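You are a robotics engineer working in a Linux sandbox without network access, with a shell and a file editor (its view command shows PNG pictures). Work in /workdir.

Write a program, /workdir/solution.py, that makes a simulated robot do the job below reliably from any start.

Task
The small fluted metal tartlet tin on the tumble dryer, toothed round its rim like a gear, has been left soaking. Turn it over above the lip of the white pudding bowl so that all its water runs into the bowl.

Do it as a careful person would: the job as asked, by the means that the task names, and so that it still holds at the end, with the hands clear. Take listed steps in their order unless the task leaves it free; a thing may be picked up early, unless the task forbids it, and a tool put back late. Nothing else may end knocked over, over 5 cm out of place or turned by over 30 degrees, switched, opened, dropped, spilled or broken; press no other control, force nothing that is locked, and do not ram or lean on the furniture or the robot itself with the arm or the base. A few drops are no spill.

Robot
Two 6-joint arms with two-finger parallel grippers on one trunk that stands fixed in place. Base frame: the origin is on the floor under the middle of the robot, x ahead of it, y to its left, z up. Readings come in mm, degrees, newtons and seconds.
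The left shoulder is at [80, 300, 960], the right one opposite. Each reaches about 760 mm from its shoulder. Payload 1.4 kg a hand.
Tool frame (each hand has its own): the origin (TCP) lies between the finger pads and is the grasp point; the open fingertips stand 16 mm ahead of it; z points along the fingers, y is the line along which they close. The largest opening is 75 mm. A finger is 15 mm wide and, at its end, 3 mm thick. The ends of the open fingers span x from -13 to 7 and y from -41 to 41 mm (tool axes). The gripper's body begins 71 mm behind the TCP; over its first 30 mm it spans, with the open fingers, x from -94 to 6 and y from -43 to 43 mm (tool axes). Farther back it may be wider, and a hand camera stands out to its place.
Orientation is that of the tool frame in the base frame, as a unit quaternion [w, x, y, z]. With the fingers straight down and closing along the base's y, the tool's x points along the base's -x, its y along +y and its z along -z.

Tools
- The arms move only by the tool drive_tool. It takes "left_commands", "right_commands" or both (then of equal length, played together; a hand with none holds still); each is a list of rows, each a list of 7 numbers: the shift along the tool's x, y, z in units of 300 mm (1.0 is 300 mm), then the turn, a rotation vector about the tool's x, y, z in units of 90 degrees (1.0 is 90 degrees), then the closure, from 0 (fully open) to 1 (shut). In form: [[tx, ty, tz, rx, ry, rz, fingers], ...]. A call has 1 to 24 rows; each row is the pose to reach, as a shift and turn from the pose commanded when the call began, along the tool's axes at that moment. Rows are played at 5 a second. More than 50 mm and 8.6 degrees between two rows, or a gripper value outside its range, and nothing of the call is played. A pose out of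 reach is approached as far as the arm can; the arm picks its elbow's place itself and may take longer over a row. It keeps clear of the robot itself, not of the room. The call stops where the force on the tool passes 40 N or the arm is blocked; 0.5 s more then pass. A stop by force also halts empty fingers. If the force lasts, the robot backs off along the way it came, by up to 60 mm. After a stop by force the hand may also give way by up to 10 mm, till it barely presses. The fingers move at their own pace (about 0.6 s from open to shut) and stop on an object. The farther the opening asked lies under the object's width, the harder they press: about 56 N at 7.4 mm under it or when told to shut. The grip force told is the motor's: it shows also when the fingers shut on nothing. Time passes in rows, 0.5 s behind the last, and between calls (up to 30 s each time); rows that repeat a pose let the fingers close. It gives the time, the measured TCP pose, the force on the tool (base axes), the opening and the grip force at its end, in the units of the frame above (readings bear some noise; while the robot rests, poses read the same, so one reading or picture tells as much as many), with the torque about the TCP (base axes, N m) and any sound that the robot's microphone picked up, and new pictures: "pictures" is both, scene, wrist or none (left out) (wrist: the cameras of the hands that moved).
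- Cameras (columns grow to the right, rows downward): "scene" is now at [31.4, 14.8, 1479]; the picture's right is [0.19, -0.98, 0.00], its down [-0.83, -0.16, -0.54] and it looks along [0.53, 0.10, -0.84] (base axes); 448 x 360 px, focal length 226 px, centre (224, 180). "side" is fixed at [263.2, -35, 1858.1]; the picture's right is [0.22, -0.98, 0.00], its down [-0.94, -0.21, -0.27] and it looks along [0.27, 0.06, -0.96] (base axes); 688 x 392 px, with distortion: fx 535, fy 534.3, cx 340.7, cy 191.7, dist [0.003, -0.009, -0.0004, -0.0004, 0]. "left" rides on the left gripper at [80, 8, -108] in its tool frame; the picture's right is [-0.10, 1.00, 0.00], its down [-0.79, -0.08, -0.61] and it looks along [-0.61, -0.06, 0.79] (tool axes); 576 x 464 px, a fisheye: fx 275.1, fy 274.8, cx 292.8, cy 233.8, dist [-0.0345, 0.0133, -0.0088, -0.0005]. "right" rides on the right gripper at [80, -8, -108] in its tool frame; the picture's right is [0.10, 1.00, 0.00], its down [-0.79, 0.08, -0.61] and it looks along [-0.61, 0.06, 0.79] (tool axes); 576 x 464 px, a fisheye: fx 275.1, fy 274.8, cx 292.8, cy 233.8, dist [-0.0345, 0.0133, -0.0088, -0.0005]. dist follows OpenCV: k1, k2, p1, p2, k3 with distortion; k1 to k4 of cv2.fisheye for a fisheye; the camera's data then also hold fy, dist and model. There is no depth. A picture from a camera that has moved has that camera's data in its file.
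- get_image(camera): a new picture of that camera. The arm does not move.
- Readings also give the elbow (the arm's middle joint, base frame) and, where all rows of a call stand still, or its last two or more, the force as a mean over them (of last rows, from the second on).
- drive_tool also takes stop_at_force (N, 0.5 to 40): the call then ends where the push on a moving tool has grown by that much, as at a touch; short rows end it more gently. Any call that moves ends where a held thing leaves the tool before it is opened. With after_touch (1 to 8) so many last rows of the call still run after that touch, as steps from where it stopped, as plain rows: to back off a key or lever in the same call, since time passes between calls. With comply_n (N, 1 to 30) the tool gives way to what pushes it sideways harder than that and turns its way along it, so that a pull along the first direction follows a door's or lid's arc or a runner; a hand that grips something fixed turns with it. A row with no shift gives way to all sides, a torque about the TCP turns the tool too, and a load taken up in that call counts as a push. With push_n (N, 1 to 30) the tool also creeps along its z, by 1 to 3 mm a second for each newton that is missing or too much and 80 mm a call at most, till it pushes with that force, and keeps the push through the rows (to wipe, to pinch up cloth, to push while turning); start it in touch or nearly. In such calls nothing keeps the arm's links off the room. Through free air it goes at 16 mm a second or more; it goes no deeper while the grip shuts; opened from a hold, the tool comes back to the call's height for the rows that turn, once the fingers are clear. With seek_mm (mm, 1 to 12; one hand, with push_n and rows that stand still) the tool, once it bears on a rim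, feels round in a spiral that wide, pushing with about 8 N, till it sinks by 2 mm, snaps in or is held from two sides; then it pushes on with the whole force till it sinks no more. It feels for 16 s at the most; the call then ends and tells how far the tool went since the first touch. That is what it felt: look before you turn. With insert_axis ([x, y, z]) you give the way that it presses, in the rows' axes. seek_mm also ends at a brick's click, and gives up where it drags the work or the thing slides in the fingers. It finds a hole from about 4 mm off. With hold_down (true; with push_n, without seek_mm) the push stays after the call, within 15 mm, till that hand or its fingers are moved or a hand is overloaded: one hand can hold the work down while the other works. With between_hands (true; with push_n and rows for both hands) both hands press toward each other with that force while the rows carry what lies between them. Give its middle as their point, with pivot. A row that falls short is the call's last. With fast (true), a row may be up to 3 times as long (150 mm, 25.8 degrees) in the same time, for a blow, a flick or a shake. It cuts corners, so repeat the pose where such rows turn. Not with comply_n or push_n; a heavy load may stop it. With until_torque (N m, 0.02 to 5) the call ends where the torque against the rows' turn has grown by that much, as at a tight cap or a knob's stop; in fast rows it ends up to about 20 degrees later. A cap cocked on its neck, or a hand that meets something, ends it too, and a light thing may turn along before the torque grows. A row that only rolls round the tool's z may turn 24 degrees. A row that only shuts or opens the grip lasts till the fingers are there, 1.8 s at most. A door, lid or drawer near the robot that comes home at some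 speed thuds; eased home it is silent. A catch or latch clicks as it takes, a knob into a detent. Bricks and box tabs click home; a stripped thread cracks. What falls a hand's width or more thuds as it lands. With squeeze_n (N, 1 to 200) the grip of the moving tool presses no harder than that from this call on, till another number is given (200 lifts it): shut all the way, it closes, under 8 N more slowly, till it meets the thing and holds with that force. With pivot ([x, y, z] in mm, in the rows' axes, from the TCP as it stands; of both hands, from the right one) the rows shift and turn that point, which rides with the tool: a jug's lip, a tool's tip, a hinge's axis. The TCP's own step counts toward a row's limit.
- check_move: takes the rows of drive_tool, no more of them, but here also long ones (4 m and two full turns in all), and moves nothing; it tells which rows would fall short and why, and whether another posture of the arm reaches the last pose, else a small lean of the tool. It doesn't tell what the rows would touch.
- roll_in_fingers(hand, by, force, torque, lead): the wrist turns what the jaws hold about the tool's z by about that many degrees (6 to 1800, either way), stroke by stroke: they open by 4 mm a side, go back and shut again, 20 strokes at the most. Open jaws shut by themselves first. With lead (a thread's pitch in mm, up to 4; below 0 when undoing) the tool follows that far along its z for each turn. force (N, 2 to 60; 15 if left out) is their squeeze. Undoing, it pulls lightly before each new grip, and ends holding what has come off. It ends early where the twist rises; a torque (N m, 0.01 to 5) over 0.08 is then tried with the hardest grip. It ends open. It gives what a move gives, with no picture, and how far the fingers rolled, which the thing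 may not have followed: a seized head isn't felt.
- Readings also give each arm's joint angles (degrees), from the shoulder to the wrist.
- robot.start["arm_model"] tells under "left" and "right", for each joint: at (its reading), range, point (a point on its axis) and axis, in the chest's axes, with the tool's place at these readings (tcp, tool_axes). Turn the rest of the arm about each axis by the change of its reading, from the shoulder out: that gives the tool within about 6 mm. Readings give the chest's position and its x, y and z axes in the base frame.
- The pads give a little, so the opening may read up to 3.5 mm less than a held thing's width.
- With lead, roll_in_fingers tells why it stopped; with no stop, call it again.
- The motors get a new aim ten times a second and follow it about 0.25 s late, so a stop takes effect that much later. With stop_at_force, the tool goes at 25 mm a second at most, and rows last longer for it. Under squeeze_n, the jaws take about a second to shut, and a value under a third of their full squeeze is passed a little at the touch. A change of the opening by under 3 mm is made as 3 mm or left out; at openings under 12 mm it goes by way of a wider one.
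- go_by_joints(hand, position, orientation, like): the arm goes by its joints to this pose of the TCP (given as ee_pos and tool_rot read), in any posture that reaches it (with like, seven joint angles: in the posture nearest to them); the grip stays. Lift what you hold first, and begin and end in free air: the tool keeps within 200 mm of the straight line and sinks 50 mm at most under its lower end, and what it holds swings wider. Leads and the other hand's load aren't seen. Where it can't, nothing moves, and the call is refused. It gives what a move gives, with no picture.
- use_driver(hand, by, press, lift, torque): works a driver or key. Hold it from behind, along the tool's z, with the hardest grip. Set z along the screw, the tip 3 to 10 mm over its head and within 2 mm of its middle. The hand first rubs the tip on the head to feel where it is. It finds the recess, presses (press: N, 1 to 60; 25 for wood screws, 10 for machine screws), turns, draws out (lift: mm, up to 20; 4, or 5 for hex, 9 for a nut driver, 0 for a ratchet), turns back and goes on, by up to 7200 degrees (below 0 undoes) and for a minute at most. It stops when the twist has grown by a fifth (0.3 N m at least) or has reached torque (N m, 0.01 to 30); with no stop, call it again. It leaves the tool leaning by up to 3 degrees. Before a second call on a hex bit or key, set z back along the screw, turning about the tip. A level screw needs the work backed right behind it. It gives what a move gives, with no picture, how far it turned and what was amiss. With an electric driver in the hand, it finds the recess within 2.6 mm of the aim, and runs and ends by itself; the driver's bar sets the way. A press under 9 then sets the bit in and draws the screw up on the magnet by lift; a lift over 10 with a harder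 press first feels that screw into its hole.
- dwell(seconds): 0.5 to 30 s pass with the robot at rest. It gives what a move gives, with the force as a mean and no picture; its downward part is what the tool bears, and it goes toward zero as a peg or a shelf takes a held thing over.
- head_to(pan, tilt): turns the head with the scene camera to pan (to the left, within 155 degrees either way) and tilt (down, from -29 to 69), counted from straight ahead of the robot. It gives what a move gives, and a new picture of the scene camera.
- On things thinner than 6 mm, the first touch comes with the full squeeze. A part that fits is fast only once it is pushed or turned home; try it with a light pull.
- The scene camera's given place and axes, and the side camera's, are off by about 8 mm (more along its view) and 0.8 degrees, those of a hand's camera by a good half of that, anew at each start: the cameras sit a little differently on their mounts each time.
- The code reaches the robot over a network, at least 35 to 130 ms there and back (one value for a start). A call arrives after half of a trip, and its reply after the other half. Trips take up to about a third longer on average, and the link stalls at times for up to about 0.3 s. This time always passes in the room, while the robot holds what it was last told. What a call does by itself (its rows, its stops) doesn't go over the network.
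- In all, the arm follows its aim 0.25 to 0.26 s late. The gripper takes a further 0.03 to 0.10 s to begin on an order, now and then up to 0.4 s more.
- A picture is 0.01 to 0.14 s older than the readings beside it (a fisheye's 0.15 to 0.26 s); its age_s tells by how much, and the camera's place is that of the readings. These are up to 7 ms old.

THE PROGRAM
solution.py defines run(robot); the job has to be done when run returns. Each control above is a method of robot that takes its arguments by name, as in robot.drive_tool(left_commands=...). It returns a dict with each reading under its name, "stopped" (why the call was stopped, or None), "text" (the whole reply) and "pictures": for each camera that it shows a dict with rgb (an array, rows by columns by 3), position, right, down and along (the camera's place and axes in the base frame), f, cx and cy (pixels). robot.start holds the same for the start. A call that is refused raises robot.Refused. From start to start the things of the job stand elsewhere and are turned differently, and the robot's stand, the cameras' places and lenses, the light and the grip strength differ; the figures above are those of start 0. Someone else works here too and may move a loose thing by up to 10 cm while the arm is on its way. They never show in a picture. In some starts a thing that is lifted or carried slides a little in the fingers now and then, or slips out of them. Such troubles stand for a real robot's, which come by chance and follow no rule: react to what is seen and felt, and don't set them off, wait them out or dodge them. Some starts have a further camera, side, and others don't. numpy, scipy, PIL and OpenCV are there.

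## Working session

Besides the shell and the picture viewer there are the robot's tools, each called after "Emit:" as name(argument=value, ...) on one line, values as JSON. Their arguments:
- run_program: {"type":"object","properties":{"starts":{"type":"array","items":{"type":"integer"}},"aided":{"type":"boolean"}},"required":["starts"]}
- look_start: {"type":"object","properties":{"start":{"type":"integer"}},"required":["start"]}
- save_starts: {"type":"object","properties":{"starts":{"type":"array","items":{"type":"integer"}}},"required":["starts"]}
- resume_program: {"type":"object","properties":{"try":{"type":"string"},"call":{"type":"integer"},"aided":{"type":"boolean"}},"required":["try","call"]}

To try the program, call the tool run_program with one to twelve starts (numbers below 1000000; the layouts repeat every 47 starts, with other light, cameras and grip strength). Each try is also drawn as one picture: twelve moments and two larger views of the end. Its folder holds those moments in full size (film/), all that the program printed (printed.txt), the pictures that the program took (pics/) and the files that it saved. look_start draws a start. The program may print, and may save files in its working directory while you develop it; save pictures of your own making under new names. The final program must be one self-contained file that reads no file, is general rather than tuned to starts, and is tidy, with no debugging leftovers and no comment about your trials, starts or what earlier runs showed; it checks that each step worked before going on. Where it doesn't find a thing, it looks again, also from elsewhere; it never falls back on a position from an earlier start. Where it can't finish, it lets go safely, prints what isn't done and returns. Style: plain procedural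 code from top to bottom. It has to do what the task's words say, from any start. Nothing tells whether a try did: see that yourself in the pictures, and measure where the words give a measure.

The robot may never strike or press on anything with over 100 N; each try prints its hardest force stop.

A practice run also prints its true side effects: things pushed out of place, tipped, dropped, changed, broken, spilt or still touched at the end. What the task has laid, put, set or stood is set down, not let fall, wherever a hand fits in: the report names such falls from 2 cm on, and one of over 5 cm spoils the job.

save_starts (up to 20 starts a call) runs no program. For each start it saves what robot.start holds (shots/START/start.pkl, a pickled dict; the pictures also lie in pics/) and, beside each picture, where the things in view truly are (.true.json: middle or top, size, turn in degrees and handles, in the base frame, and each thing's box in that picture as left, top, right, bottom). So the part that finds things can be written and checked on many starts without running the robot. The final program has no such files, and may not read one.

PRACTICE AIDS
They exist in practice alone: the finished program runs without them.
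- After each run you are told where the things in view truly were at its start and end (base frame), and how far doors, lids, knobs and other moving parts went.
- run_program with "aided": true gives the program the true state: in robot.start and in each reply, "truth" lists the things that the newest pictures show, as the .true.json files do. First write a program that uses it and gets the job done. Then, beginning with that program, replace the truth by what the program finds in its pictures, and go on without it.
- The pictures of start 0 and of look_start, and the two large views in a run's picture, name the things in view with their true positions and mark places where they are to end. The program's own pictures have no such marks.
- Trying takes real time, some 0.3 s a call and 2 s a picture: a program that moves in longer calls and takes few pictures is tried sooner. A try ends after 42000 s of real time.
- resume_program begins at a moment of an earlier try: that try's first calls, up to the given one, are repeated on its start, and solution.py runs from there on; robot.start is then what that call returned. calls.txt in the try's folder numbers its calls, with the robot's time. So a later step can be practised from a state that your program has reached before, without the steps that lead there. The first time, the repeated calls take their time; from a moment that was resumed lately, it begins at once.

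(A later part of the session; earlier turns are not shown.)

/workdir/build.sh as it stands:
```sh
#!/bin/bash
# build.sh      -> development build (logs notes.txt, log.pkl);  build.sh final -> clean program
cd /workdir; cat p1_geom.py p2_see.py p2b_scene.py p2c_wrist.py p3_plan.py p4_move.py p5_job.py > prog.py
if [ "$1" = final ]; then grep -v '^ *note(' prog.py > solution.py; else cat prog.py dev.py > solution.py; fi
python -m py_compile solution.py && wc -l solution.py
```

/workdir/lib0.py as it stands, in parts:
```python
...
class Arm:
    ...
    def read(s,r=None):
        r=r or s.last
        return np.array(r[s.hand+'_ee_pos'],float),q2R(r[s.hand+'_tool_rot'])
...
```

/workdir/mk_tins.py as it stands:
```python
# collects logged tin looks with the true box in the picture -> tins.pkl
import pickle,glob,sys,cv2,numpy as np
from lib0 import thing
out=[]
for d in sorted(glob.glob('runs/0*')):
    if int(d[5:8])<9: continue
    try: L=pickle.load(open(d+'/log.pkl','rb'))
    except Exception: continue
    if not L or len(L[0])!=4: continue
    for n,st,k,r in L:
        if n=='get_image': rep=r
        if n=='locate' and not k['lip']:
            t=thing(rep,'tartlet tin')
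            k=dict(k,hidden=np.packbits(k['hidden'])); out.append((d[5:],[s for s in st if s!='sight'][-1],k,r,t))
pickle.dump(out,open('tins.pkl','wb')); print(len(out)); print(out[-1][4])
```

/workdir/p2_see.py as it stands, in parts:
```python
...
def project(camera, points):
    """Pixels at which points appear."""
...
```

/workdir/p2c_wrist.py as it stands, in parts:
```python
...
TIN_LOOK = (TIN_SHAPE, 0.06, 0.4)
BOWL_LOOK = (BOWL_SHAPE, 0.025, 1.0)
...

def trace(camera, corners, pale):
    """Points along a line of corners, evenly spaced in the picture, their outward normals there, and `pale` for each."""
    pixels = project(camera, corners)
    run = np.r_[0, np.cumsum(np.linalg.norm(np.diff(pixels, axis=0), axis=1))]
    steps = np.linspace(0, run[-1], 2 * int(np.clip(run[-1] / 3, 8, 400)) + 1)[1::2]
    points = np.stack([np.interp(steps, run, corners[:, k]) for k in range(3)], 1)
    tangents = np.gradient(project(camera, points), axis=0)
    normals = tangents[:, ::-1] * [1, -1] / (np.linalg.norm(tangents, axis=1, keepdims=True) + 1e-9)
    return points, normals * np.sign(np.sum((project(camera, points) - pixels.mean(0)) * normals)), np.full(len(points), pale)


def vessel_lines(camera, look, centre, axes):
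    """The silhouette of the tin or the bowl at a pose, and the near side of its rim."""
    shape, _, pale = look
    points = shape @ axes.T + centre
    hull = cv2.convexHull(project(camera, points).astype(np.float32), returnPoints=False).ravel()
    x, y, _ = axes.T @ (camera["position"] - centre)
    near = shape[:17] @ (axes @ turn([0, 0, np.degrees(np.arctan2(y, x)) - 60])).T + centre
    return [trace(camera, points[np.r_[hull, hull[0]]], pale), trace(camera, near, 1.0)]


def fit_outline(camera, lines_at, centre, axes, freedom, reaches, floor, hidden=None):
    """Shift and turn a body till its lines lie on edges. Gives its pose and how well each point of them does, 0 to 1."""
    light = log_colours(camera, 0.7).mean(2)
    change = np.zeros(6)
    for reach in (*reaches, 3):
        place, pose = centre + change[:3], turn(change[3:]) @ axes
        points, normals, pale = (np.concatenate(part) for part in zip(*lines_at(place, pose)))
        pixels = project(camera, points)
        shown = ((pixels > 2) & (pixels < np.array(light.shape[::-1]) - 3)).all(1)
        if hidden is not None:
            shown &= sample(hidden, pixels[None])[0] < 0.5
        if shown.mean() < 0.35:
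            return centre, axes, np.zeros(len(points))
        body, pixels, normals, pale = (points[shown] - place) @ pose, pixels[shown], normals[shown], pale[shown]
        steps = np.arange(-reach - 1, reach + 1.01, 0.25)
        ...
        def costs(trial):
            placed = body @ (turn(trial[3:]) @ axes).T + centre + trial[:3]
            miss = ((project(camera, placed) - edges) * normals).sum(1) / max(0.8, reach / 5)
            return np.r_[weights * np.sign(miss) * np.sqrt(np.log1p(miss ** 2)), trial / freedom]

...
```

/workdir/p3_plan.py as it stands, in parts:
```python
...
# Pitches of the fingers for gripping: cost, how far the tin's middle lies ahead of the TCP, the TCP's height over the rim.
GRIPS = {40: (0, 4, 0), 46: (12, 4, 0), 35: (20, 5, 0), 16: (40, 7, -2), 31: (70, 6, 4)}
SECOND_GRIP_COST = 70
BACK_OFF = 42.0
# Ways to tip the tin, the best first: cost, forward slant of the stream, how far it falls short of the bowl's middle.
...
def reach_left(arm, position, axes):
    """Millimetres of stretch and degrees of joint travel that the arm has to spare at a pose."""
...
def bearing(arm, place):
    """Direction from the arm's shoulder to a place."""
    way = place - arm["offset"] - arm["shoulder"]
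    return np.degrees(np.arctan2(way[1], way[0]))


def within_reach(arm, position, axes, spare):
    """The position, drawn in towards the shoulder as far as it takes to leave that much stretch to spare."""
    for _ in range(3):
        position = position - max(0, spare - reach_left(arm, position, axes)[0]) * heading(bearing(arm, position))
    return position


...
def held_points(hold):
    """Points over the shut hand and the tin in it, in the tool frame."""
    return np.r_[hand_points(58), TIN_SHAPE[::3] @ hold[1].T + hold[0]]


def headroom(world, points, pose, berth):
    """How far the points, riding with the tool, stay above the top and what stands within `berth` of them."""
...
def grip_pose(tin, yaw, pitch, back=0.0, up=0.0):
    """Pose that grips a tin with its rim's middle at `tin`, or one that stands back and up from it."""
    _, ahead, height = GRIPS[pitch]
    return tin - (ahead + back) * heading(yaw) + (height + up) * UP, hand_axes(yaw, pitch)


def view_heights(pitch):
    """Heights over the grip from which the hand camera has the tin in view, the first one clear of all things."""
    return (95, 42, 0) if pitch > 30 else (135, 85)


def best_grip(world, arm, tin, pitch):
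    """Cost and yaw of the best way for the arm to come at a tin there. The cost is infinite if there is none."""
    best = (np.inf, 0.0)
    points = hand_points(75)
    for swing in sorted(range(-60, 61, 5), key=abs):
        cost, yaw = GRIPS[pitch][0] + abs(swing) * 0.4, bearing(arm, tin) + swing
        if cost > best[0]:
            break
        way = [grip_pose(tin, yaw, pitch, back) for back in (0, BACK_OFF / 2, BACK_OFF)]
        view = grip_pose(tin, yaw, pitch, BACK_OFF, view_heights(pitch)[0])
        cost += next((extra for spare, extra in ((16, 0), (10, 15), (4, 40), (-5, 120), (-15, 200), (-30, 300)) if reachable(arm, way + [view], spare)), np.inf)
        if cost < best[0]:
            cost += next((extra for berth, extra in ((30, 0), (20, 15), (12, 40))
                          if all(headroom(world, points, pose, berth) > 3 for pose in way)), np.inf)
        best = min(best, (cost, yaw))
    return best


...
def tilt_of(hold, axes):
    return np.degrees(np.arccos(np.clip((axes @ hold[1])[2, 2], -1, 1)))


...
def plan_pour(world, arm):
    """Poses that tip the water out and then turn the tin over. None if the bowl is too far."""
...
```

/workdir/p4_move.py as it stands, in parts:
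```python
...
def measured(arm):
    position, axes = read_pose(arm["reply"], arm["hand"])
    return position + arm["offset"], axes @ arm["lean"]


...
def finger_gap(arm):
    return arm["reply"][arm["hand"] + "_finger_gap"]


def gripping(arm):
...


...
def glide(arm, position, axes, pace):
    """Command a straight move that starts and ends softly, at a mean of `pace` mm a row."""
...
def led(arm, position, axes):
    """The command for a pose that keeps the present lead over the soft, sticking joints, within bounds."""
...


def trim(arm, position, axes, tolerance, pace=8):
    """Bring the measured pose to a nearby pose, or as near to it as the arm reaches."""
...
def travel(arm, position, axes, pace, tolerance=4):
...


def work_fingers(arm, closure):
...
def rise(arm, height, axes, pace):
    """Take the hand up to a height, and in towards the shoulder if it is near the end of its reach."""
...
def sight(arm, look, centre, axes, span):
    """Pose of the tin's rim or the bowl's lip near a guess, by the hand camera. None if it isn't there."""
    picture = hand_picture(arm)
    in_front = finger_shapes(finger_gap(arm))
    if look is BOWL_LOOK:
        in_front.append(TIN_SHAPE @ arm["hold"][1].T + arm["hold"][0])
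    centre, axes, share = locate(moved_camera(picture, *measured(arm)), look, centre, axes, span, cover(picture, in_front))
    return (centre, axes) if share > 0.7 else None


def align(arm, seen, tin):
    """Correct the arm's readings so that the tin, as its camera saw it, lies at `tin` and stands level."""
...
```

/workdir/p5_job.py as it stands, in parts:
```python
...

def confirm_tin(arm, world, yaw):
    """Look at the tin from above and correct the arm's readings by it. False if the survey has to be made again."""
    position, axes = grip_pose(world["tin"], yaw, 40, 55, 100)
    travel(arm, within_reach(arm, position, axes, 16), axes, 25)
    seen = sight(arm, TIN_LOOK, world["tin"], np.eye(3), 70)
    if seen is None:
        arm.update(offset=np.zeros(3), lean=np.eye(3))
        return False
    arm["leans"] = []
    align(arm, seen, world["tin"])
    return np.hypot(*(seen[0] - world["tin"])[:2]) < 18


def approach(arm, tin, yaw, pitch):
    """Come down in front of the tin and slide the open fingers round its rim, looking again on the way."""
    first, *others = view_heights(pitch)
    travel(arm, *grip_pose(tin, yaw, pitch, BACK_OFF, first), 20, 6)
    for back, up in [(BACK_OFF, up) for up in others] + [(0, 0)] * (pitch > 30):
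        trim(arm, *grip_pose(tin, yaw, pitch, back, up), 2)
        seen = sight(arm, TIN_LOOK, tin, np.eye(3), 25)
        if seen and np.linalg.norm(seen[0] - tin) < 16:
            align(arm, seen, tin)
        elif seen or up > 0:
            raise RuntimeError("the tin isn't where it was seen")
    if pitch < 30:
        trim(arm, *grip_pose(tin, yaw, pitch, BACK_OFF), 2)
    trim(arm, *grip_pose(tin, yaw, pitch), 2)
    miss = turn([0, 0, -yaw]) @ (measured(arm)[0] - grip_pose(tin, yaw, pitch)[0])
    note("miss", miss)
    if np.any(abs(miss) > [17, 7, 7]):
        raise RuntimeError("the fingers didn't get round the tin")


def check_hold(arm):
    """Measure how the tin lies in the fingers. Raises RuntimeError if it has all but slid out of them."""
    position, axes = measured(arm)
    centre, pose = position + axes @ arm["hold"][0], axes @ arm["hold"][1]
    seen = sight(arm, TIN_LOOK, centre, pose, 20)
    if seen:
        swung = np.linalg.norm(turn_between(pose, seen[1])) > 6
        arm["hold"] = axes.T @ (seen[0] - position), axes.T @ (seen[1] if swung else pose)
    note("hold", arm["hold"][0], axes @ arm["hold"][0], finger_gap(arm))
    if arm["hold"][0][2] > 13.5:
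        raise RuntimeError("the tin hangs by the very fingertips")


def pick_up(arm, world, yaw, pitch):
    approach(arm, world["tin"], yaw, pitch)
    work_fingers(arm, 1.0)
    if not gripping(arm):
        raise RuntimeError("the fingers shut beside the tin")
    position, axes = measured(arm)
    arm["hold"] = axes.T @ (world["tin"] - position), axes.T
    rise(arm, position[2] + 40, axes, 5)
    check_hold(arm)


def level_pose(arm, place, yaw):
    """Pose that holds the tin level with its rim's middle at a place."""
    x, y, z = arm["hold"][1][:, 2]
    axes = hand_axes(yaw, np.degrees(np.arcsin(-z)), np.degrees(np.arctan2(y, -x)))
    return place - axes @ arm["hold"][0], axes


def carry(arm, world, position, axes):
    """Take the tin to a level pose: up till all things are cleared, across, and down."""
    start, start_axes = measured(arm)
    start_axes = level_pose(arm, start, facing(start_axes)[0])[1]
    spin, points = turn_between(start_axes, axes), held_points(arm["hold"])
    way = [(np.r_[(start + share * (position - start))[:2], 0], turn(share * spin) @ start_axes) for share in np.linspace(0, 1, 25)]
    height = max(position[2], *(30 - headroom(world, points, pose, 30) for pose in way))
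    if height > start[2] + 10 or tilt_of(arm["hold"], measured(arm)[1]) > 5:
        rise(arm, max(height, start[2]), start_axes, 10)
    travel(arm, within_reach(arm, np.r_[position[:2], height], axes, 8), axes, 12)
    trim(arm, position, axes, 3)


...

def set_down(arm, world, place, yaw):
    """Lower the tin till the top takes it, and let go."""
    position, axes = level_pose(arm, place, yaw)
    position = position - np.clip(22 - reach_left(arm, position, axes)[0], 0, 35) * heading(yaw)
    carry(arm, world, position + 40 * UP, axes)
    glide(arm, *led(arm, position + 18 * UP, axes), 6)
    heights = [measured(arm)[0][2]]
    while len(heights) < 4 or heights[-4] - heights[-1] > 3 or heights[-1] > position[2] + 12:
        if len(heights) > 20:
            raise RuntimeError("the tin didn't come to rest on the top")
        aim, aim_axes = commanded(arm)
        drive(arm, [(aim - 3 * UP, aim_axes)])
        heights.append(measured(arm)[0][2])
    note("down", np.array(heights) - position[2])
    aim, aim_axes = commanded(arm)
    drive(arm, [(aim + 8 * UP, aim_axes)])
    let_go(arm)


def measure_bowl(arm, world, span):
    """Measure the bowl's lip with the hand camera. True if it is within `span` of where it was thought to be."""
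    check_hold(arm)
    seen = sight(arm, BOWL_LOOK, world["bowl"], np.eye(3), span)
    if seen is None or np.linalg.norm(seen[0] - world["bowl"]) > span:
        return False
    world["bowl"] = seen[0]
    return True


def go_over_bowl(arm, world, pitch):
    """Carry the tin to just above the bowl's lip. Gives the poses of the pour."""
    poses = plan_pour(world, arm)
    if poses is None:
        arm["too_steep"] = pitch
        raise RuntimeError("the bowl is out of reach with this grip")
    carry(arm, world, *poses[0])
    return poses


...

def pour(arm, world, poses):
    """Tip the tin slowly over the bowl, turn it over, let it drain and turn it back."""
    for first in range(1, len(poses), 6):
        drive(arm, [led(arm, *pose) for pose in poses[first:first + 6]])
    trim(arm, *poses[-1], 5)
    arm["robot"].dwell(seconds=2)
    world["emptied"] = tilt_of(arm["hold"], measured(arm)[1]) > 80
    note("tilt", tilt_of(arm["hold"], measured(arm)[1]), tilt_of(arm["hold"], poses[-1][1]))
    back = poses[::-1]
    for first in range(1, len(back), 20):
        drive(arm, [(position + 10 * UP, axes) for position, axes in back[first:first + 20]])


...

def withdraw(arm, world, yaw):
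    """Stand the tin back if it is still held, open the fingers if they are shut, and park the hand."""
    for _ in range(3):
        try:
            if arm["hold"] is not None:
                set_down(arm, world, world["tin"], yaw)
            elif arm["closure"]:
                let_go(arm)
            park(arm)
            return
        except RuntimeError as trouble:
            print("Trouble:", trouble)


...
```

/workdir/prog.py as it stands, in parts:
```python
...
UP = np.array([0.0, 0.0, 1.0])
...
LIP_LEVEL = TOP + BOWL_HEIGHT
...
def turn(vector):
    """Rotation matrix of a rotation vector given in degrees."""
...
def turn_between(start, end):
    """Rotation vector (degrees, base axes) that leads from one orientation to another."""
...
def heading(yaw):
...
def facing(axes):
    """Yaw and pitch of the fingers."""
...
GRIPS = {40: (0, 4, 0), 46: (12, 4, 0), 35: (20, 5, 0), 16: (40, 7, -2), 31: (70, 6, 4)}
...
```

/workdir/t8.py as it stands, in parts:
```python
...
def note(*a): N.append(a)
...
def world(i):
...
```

```bash
cd /workdir; python - <<'EOF'
s = open("p2c_wrist.py").read()
def sub(a, b):
    global s
    assert a in s, a; s = s.replace(a, b, 1)
sub('''def trace(camera, corners, pale):
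    """Points along a line of corners, evenly spaced in the picture, their outward normals there, and `pale` for each."""''',
'''def trace(camera, corners, pale, pull=1.0):
    """Points along a line of corners, evenly spaced in the picture, their outward normals, and `pale` and `pull` for each."""''')
sub('''    return points, normals * np.sign(np.sum((project(camera, points) - pixels.mean(0)) * normals)), np.full(len(points), pale)
''', '''    normals *= np.sign(np.sum((project(camera, points) - pixels.mean(0)) * normals))
    return points, normals, np.full(len(points), pale), np.full(len(points), pull)
''')
sub('''and the near side of its rim."""''', '''and the near side of its rim, which steers a fit only from above."""''')
sub("x, y, _ = axes.T", "x, y, z = axes.T")
sub("trace(camera, near, 1.0)]", "trace(camera, near, 1.0, float(z > 0.1 * np.hypot(x, y)))]")
sub("points, normals, pale = (np.concatenate", "points, normals, pale, pull = (np.concatenate")
sub("np.r_[weights * np.sign(miss)", "np.r_[pull[shown] * weights * np.sign(miss)")
open("p2c_wrist.py", "w").write(s)
EOF
python t16.py | grep -v "start114 confirm"
```

```text
5 009_start2 update_hold old [-7.  4.  6.] 0.88 new [-2. -1.  5.] 0.90
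10 009_start2 pick_up old [-1.  1.  1.] 0.85 new [ 3.  5. -2.] 0.89
11 009_start2 update_hold old [ 4.  3. -0.] 0.92 new [ 7.  5. -2.] 0.91
29 009_start42 pick_up old [-1.  1. -3.] 0.95 new [ 3.  0. -4.] 0.98
113 015_start2 approach old [-3. -1.  3.] 0.78 new [-6. -4.  5.] 0.75
117 015_start2 check_hold old [ 4.  1. -3.] 0.87 new [-1. -0.  0.] 0.89
168 016_start108 approach old [ 0. -0.  1.] 0.98 new [4. 2. 0.] 0.93
185 016_start109 approach old [-0. -1.  1.] 0.98 new [ 4. -2. -0.] 0.86
225 016_start114 approach old [-16. -34.  24.] 0.81 new [-12. -27.  21.] 0.75
227 016_start114 approach old [  1. -13.  18.] 0.78 new [-18. -34.  28.] 0.84
229 016_start114 approach old [-0.  3.  7.] 0.76 new [37. 60. 13.] 0.66
234 016_start114 approach old [-3. -9. 16.] 0.80 new [  5. -20.  40.] 0.82
238 016_start114 approach old [ -4. -17.  22.] 0.80 new [-18. -34.  30.] 0.91
240 016_start114 approach old [-12. -22.  20.] 0.85 new [-19. -32.  27.] 0.90
[66. 75. 82. 90. 96.]
```

```bash
cd /workdir; python - <<'EOF'
def load(f):
    global s, name
    name = f; s = open(f).read()
def sub(a, b, n=1):
    global s
    assert a in s, a; s = s.replace(a, b, n)
def save(): open(name, "w").write(s)
load("p3_plan.py")
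sub("GRIPS = {40: (0, 4, 0), 46: (12, 4, 0), 35: (20, 5, 0), 16: (40, 7, -2), 31: (70, 6, 4)}",
    "GRIPS = {40: (0, 1, -7), 46: (12, 1, -6), 35: (20, 3, -5), 16: (40, 4, -11), 31: (90, 6, 3)}")
sub("BACK_OFF = 42.0", "BACK_OFF, SLIDE_HEIGHT = 45.0, 5.0")
sub("return (95, 42, 0) if pitch > 30 else (135, 85)", "return (100, 48, SLIDE_HEIGHT) if pitch > 30 else (140, 92)")
sub('''def best_grip(world, arm, tin, pitch):
    """Cost and yaw of the best way for the arm to come at a tin there. The cost is infinite if there is none."""''',
'''def best_grip(world, arm, tin, pitch, shun=None):
    """Cost and yaw of the best way for the arm to come at a tin there. The cost is infinite if there is none.

    With `shun`, a yaw at which the fingers met two of the tin's six corners, only yaws between corners count.
    """''')
sub('''            break
        way = [grip_pose(tin, yaw, pitch, back) for''', '''            break
        if shun is not None and abs((yaw - shun) % 60 - 30) > 11:
            continue
        way = [grip_pose(tin, yaw, pitch, back, SLIDE_HEIGHT) for''')
sub("headroom(world, points, pose, berth) > 3 for", "headroom(world, points, pose, berth) > 6 for")
save()
load("p4_move.py"); sub("if share > 0.7 else", "if share > 0.62 else"); save()
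load("p5_job.py")
i, j = s.index("def confirm_tin"), s.index("def level_pose")
s = s[:i] + '''def confirm_tin(arm, world, yaw):
    """Look at the tin from above and correct the arm's readings by it. False if the survey has to be made again."""
    position, axes = grip_pose(world["tin"], yaw, 40, 58, 107)
    travel(arm, within_reach(arm, position, axes, 16), axes, 25)
    seen = sight(arm, TIN_LOOK, world["tin"], np.eye(3), 70)
    arm["leans"] = []
    if seen is None:
        arm.update(offset=np.zeros(3), lean=np.eye(3))
        return False
    align(arm, seen, world["tin"])
    return np.hypot(*(seen[0] - world["tin"])[:2]) < 18


def approach(arm, tin, yaw, pitch):
    """Come down in front of the tin and slide the open fingers round its rim, looking again on the way."""
    first, *others = view_heights(pitch)
    travel(arm, *grip_pose(tin, yaw, pitch, BACK_OFF, first), 20, 6)
    for back, up in [(BACK_OFF, up) for up in others] + [(0, SLIDE_HEIGHT)] * (pitch > 30):
        trim(arm, *grip_pose(tin, yaw, pitch, back, up), 2)
        seen = sight(arm, TIN_LOOK, tin, np.eye(3), 50 if back else 30)
        if seen and np.linalg.norm(seen[0] - tin) < 16:
            align(arm, seen, tin)
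        elif seen or back:
            raise RuntimeError("the tin isn't where it was seen")
    if pitch < 30:
        trim(arm, *grip_pose(tin, yaw, pitch, BACK_OFF, SLIDE_HEIGHT), 2)
        trim(arm, *grip_pose(tin, yaw, pitch, 0, SLIDE_HEIGHT), 2)
    trim(arm, *grip_pose(tin, yaw, pitch), 1.8)
    miss = turn([0, 0, -yaw]) @ (measured(arm)[0] - grip_pose(tin, yaw, pitch)[0])
    note("miss", miss)
    if np.any(abs(miss) > [17, 7, 7]):
        raise RuntimeError("the fingers didn't get round the tin")


def check_hold(arm):
    """Measure how the tin lies in the fingers. True if it lies well between them, with room to slide."""
    position, axes = measured(arm)
    centre, pose = position + axes @ arm["hold"][0], axes @ arm["hold"][1]
    seen = sight(arm, TIN_LOOK, centre, pose, 30)
    if seen:
        swung = np.linalg.norm(turn_between(pose, seen[1])) > 5
        arm["hold"] = axes.T @ (seen[0] - position), axes.T @ (seen[1] if swung else pose)
    ahead, _, above = turn([0, 0, -facing(axes)[0]]) @ axes @ arm["hold"][0]
    note("hold", np.array([ahead, above]), "tilt", tilt_of(arm["hold"], axes), finger_gap(arm))
    return ahead < 14 and above > -1


def let_go(arm):
    """Open the fingers and draw them up and back."""
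    arm["hold"] = None
    work_fingers(arm, 0.0)
    position, axes = measured(arm)
    glide(arm, *led(arm, position + 70 * UP - 25 * heading(facing(axes)[0]), axes), 10)


def grip(arm, world, yaw, pitch):
    """Shut the fingers on the tin, if possible on two flat sides of its rim rather than on corners. Gives the yaw."""
    for tries_left in (2, 1, 0):
        approach(arm, world["tin"], yaw, pitch)
        work_fingers(arm, 1.0)
        if not gripping(arm):
            raise RuntimeError("the fingers shut beside the tin")
        cost, other_yaw = best_grip(world, arm, world["tin"], pitch, yaw)
        note("grip", finger_gap(arm), cost, other_yaw - yaw)
        if finger_gap(arm) < 58 or not tries_left or cost > 220:
            break
        let_go(arm)
        yaw = other_yaw
    position, axes = measured(arm)
    arm["hold"] = axes.T @ (world["tin"] - position), axes.T
    return yaw


def draw_nearer(arm, yaw):
    """Slide the tin along the top till it is well within reach, and let go."""
    position, axes = measured(arm)
    trim(arm, position + 2 * UP - np.clip(45 - reach_left(arm, position, axes)[0], 0, 40) * heading(yaw), axes, 4, 4)
    let_go(arm)


''' + s[j:]
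i, j = s.index("def carry"), s.index("def set_down")
s = s[:i] + '''def carry(arm, world, place, yaw, watchful):
    """Take the tin, level, to a place: up till all things are cleared, across, and down.

    Each stage makes up for how the tin then lies in the fingers. If `watchful`, a poor hold raises RuntimeError.
    """
    for stage in ("up", "across", "down"):
        if not check_hold(arm) and watchful:
            raise RuntimeError("the tin has slid to the fingertips")
        start, start_axes = measured(arm)
        start_axes = level_pose(arm, start, facing(start_axes)[0])[1]
        position, axes = level_pose(arm, place, yaw)
        spin, points = turn_between(start_axes, axes), held_points(arm["hold"])
        way = [(np.r_[(start + share * (position - start))[:2], 0], turn(share * spin) @ start_axes) for share in np.linspace(0, 1, 25)]
        height = max(position[2], *(30 - headroom(world, points, pose, 30) for pose in way))
        if stage == "down":
            trim(arm, position, axes, 3)
        elif height > start[2] + 10 or tilt_of(arm["hold"], measured(arm)[1]) > 5:
            rise(arm, max(height, start[2]), start_axes, 10)
        if stage == "across":
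            travel(arm, within_reach(arm, np.r_[position[:2], height], axes, 8), axes, 12)


''' + s[j:]
sub('''    position, axes = level_pose(arm, place, yaw)
    position = position - np.clip(22 - reach_left(arm, position, axes)[0], 0, 35) * heading(yaw)
    carry(arm, world, position + 40 * UP, axes)
''', '''    place = place - np.clip(22 - reach_left(arm, *level_pose(arm, place, yaw))[0], 0, 35) * heading(yaw)
    carry(arm, world, place + 40 * UP, yaw, False)
    check_hold(arm)
    position, axes = level_pose(arm, place, yaw)
''')
sub('''    check_hold(arm)
    seen = sight(arm, BOWL_LOOK''', '''    seen = sight(arm, BOWL_LOOK''')
i, j = s.index("def go_over_bowl"), s.index("def pour(")
s = s[:i] + '''def pour_poses(arm, world, pitch):
    """The poses of the pour, for the tin as it now lies in the fingers."""
    if not check_hold(arm):
        raise RuntimeError("the tin has slid to the fingertips")
    poses = plan_pour(world, arm)
    if poses is None:
        arm["too_steep"] = pitch
        raise RuntimeError("the bowl is out of reach with this grip")
    return poses


def reach_bowl(arm, world, pitch):
    """Find the bowl from a little way off, go over it and make sure that it is still there. Gives the poses of the pour."""
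    for stand_off in (110, 150, 120):
        yaw = bearing(arm, world["bowl"])
        place = world["bowl"] - stand_off * heading(yaw)
        place[2] = 0
        position, axes = level_pose(arm, place, yaw)
        place[2] = LIP_LEVEL + 45 - position[2] - (held_points(arm["hold"]) @ axes[2]).min()
        carry(arm, world, place, yaw, True)
        if measure_bowl(arm, world, 135):
            position, axes = pour_poses(arm, world, pitch)[0]
            carry(arm, world, position + axes @ arm["hold"][0], facing(axes)[0], True)
            if measure_bowl(arm, world, 25):
                poses = pour_poses(arm, world, pitch)
                trim(arm, *poses[0], 3)
                return poses
    raise RuntimeError("the bowl isn't where it was seen")


''' + s[j:]
i, j = s.index("    pick_up(arm, world, yaw, pitch)"), s.index("def withdraw")
s = s[:i] + '''    yaw = grip(arm, world, yaw, pitch)
    if not check_hold(arm):
        draw_nearer(arm, yaw)
        return
    position, axes = measured(arm)
    rise(arm, position[2] + 30, axes, 5)
    if relay is None:
        pour(arm, world, reach_bowl(arm, world, pitch))
        set_down(arm, world, world["tin"], yaw)
    else:
        set_down(arm, world, relay, best_grip(world, arm, relay, pitch)[1])


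''' + s[j:]
save()
EOF
./build.sh; python t8.py | tr '|' '\n' | awk '{c=substr($2,2)+0; if (c>30 || /NO/) printf "%s |", $0}'
```

```text
906 solution.py
 2 c85 l sw0 p40 RELAY [ 110. -100.] r sw0 p40  pour10 z1037 sw-20 tilt122 1s  | 5 c203 l sw0 p40 RELAY [  55. -340.] r sw0 p16  pour90 z1109 sw-40 tilt133 1s  | 9 c244 l sw0 p35 RELAY [  55. -370.] r sw0 p16  pour90 z1093 sw-40 tilt134 1s  | 10 c125 r sw0 p35 pour90 z1056 sw-40 tilt135 1s  | 13 c137 l sw0 p40 RELAY [  55. -160.] l sw0 p16  pour25 z1109 sw40 tilt133 1s  | 15 c143 l sw0 p40 RELAY [  55. -400.] r sw0 p16  pour25 z1093 sw-40 tilt134 1s  | 23 c77 l sw0 p40 RELAY [ 110. -100.] r sw0 p40  pour4 z1000 sw60 tilt123 1s  | 25 c84 l sw0 p40 RELAY [ 110. -100.] r sw0 p40  pour10 z1026 sw-20 tilt122 1s  | 27 c35 r sw0 p35 pour0 z996 sw60 tilt132 1s  | 31 c70 l sw0 p35 pour50 z1022 sw40 tilt128 1s  | 33 c45 r sw0 p35 pour25 z1026 sw-40 tilt128 1s  | 34 c138 r sw0 p40 RELAY [  55. -250.] r sw0 p16  pour25 z1112 sw-40 tilt138 1s  | 35 c139 l sw0 p40 RELAY [  55. -100.] l sw0 p16  pour25 z1109 sw40 tilt133 1s  | 36 c45 l sw0 p35 pour25 z1026 sw40 tilt128 1s  | 38 c67 r sw-5 p16 pour25 z1096 sw-40 tilt139 0s  | 40 c256 l sw0 p40 RELAY [  55. -340.] r sw0 p16  pour140 z1093 sw-40 tilt134 1s  | 42 c165 l sw0 p35 RELAY [  55. -280.] r sw0 p16  pour10 z1075 sw-40 tilt134 1s  | 43 c64 r sw0 p35 pour4 z1000 sw60 tilt127 1s  |
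```

```bash
cd /workdir; sed -i 's/^    if not check_hold(arm):\n        draw_nearer//' p5_job.py; python - <<'EOF'
s=open('p5_job.py').read()
a='''    if not check_hold(arm):
        draw_nearer'''
assert a in s
open('p5_job.py','w').write(s.replace(a,'''    if pitch > 30 and not check_hold(arm):
        draw_nearer'''))
EOF
./build.sh
cat > sm.py <<'EOF'
# one-line summary per run: python sm.py 019
import pickle,sys,glob,numpy as np
from lib0 import *
for d in sorted(glob.glob('runs/'+sys.argv[1]+'*')):
    N=[l.split(None,1) for l in open(d+'/notes.txt') if ' ' in l]; out=[]; last=None
    for t,l in N:
        w=l.split(); nums=l.replace('[',' ').replace(']',' ').split()
        if w[0]=='grip': out.append(f"@{t} G{w[1]}")
        if w[0]=='hold':
            v=np.array([float(x) for x in (nums[1],nums[2],nums[4],nums[5])])
            if last is None or np.any(abs(v-last)>[3,2.5,4,0.25]): out.append("h(%.0f,%.0f,t%.0f,%.1f)"%tuple(v)); last=v
        if w[0]=='grip': last=None
        if w[0]=='tilt': out.append('T%.0f'%float(w[1]))
        if w[0]=='down': out.append('D'+nums[-1])
        if w[0]=='see' and float(w[-1])<0.7: out.append('LOW:'+w[1]+w[-1])
        if w[0] in('STOPPED','TEXT'): out.append(f'@{t} '+l.strip()[-60:])
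    print(d[5:],' '.join(out))
EOF
```

```text
906 solution.py
```

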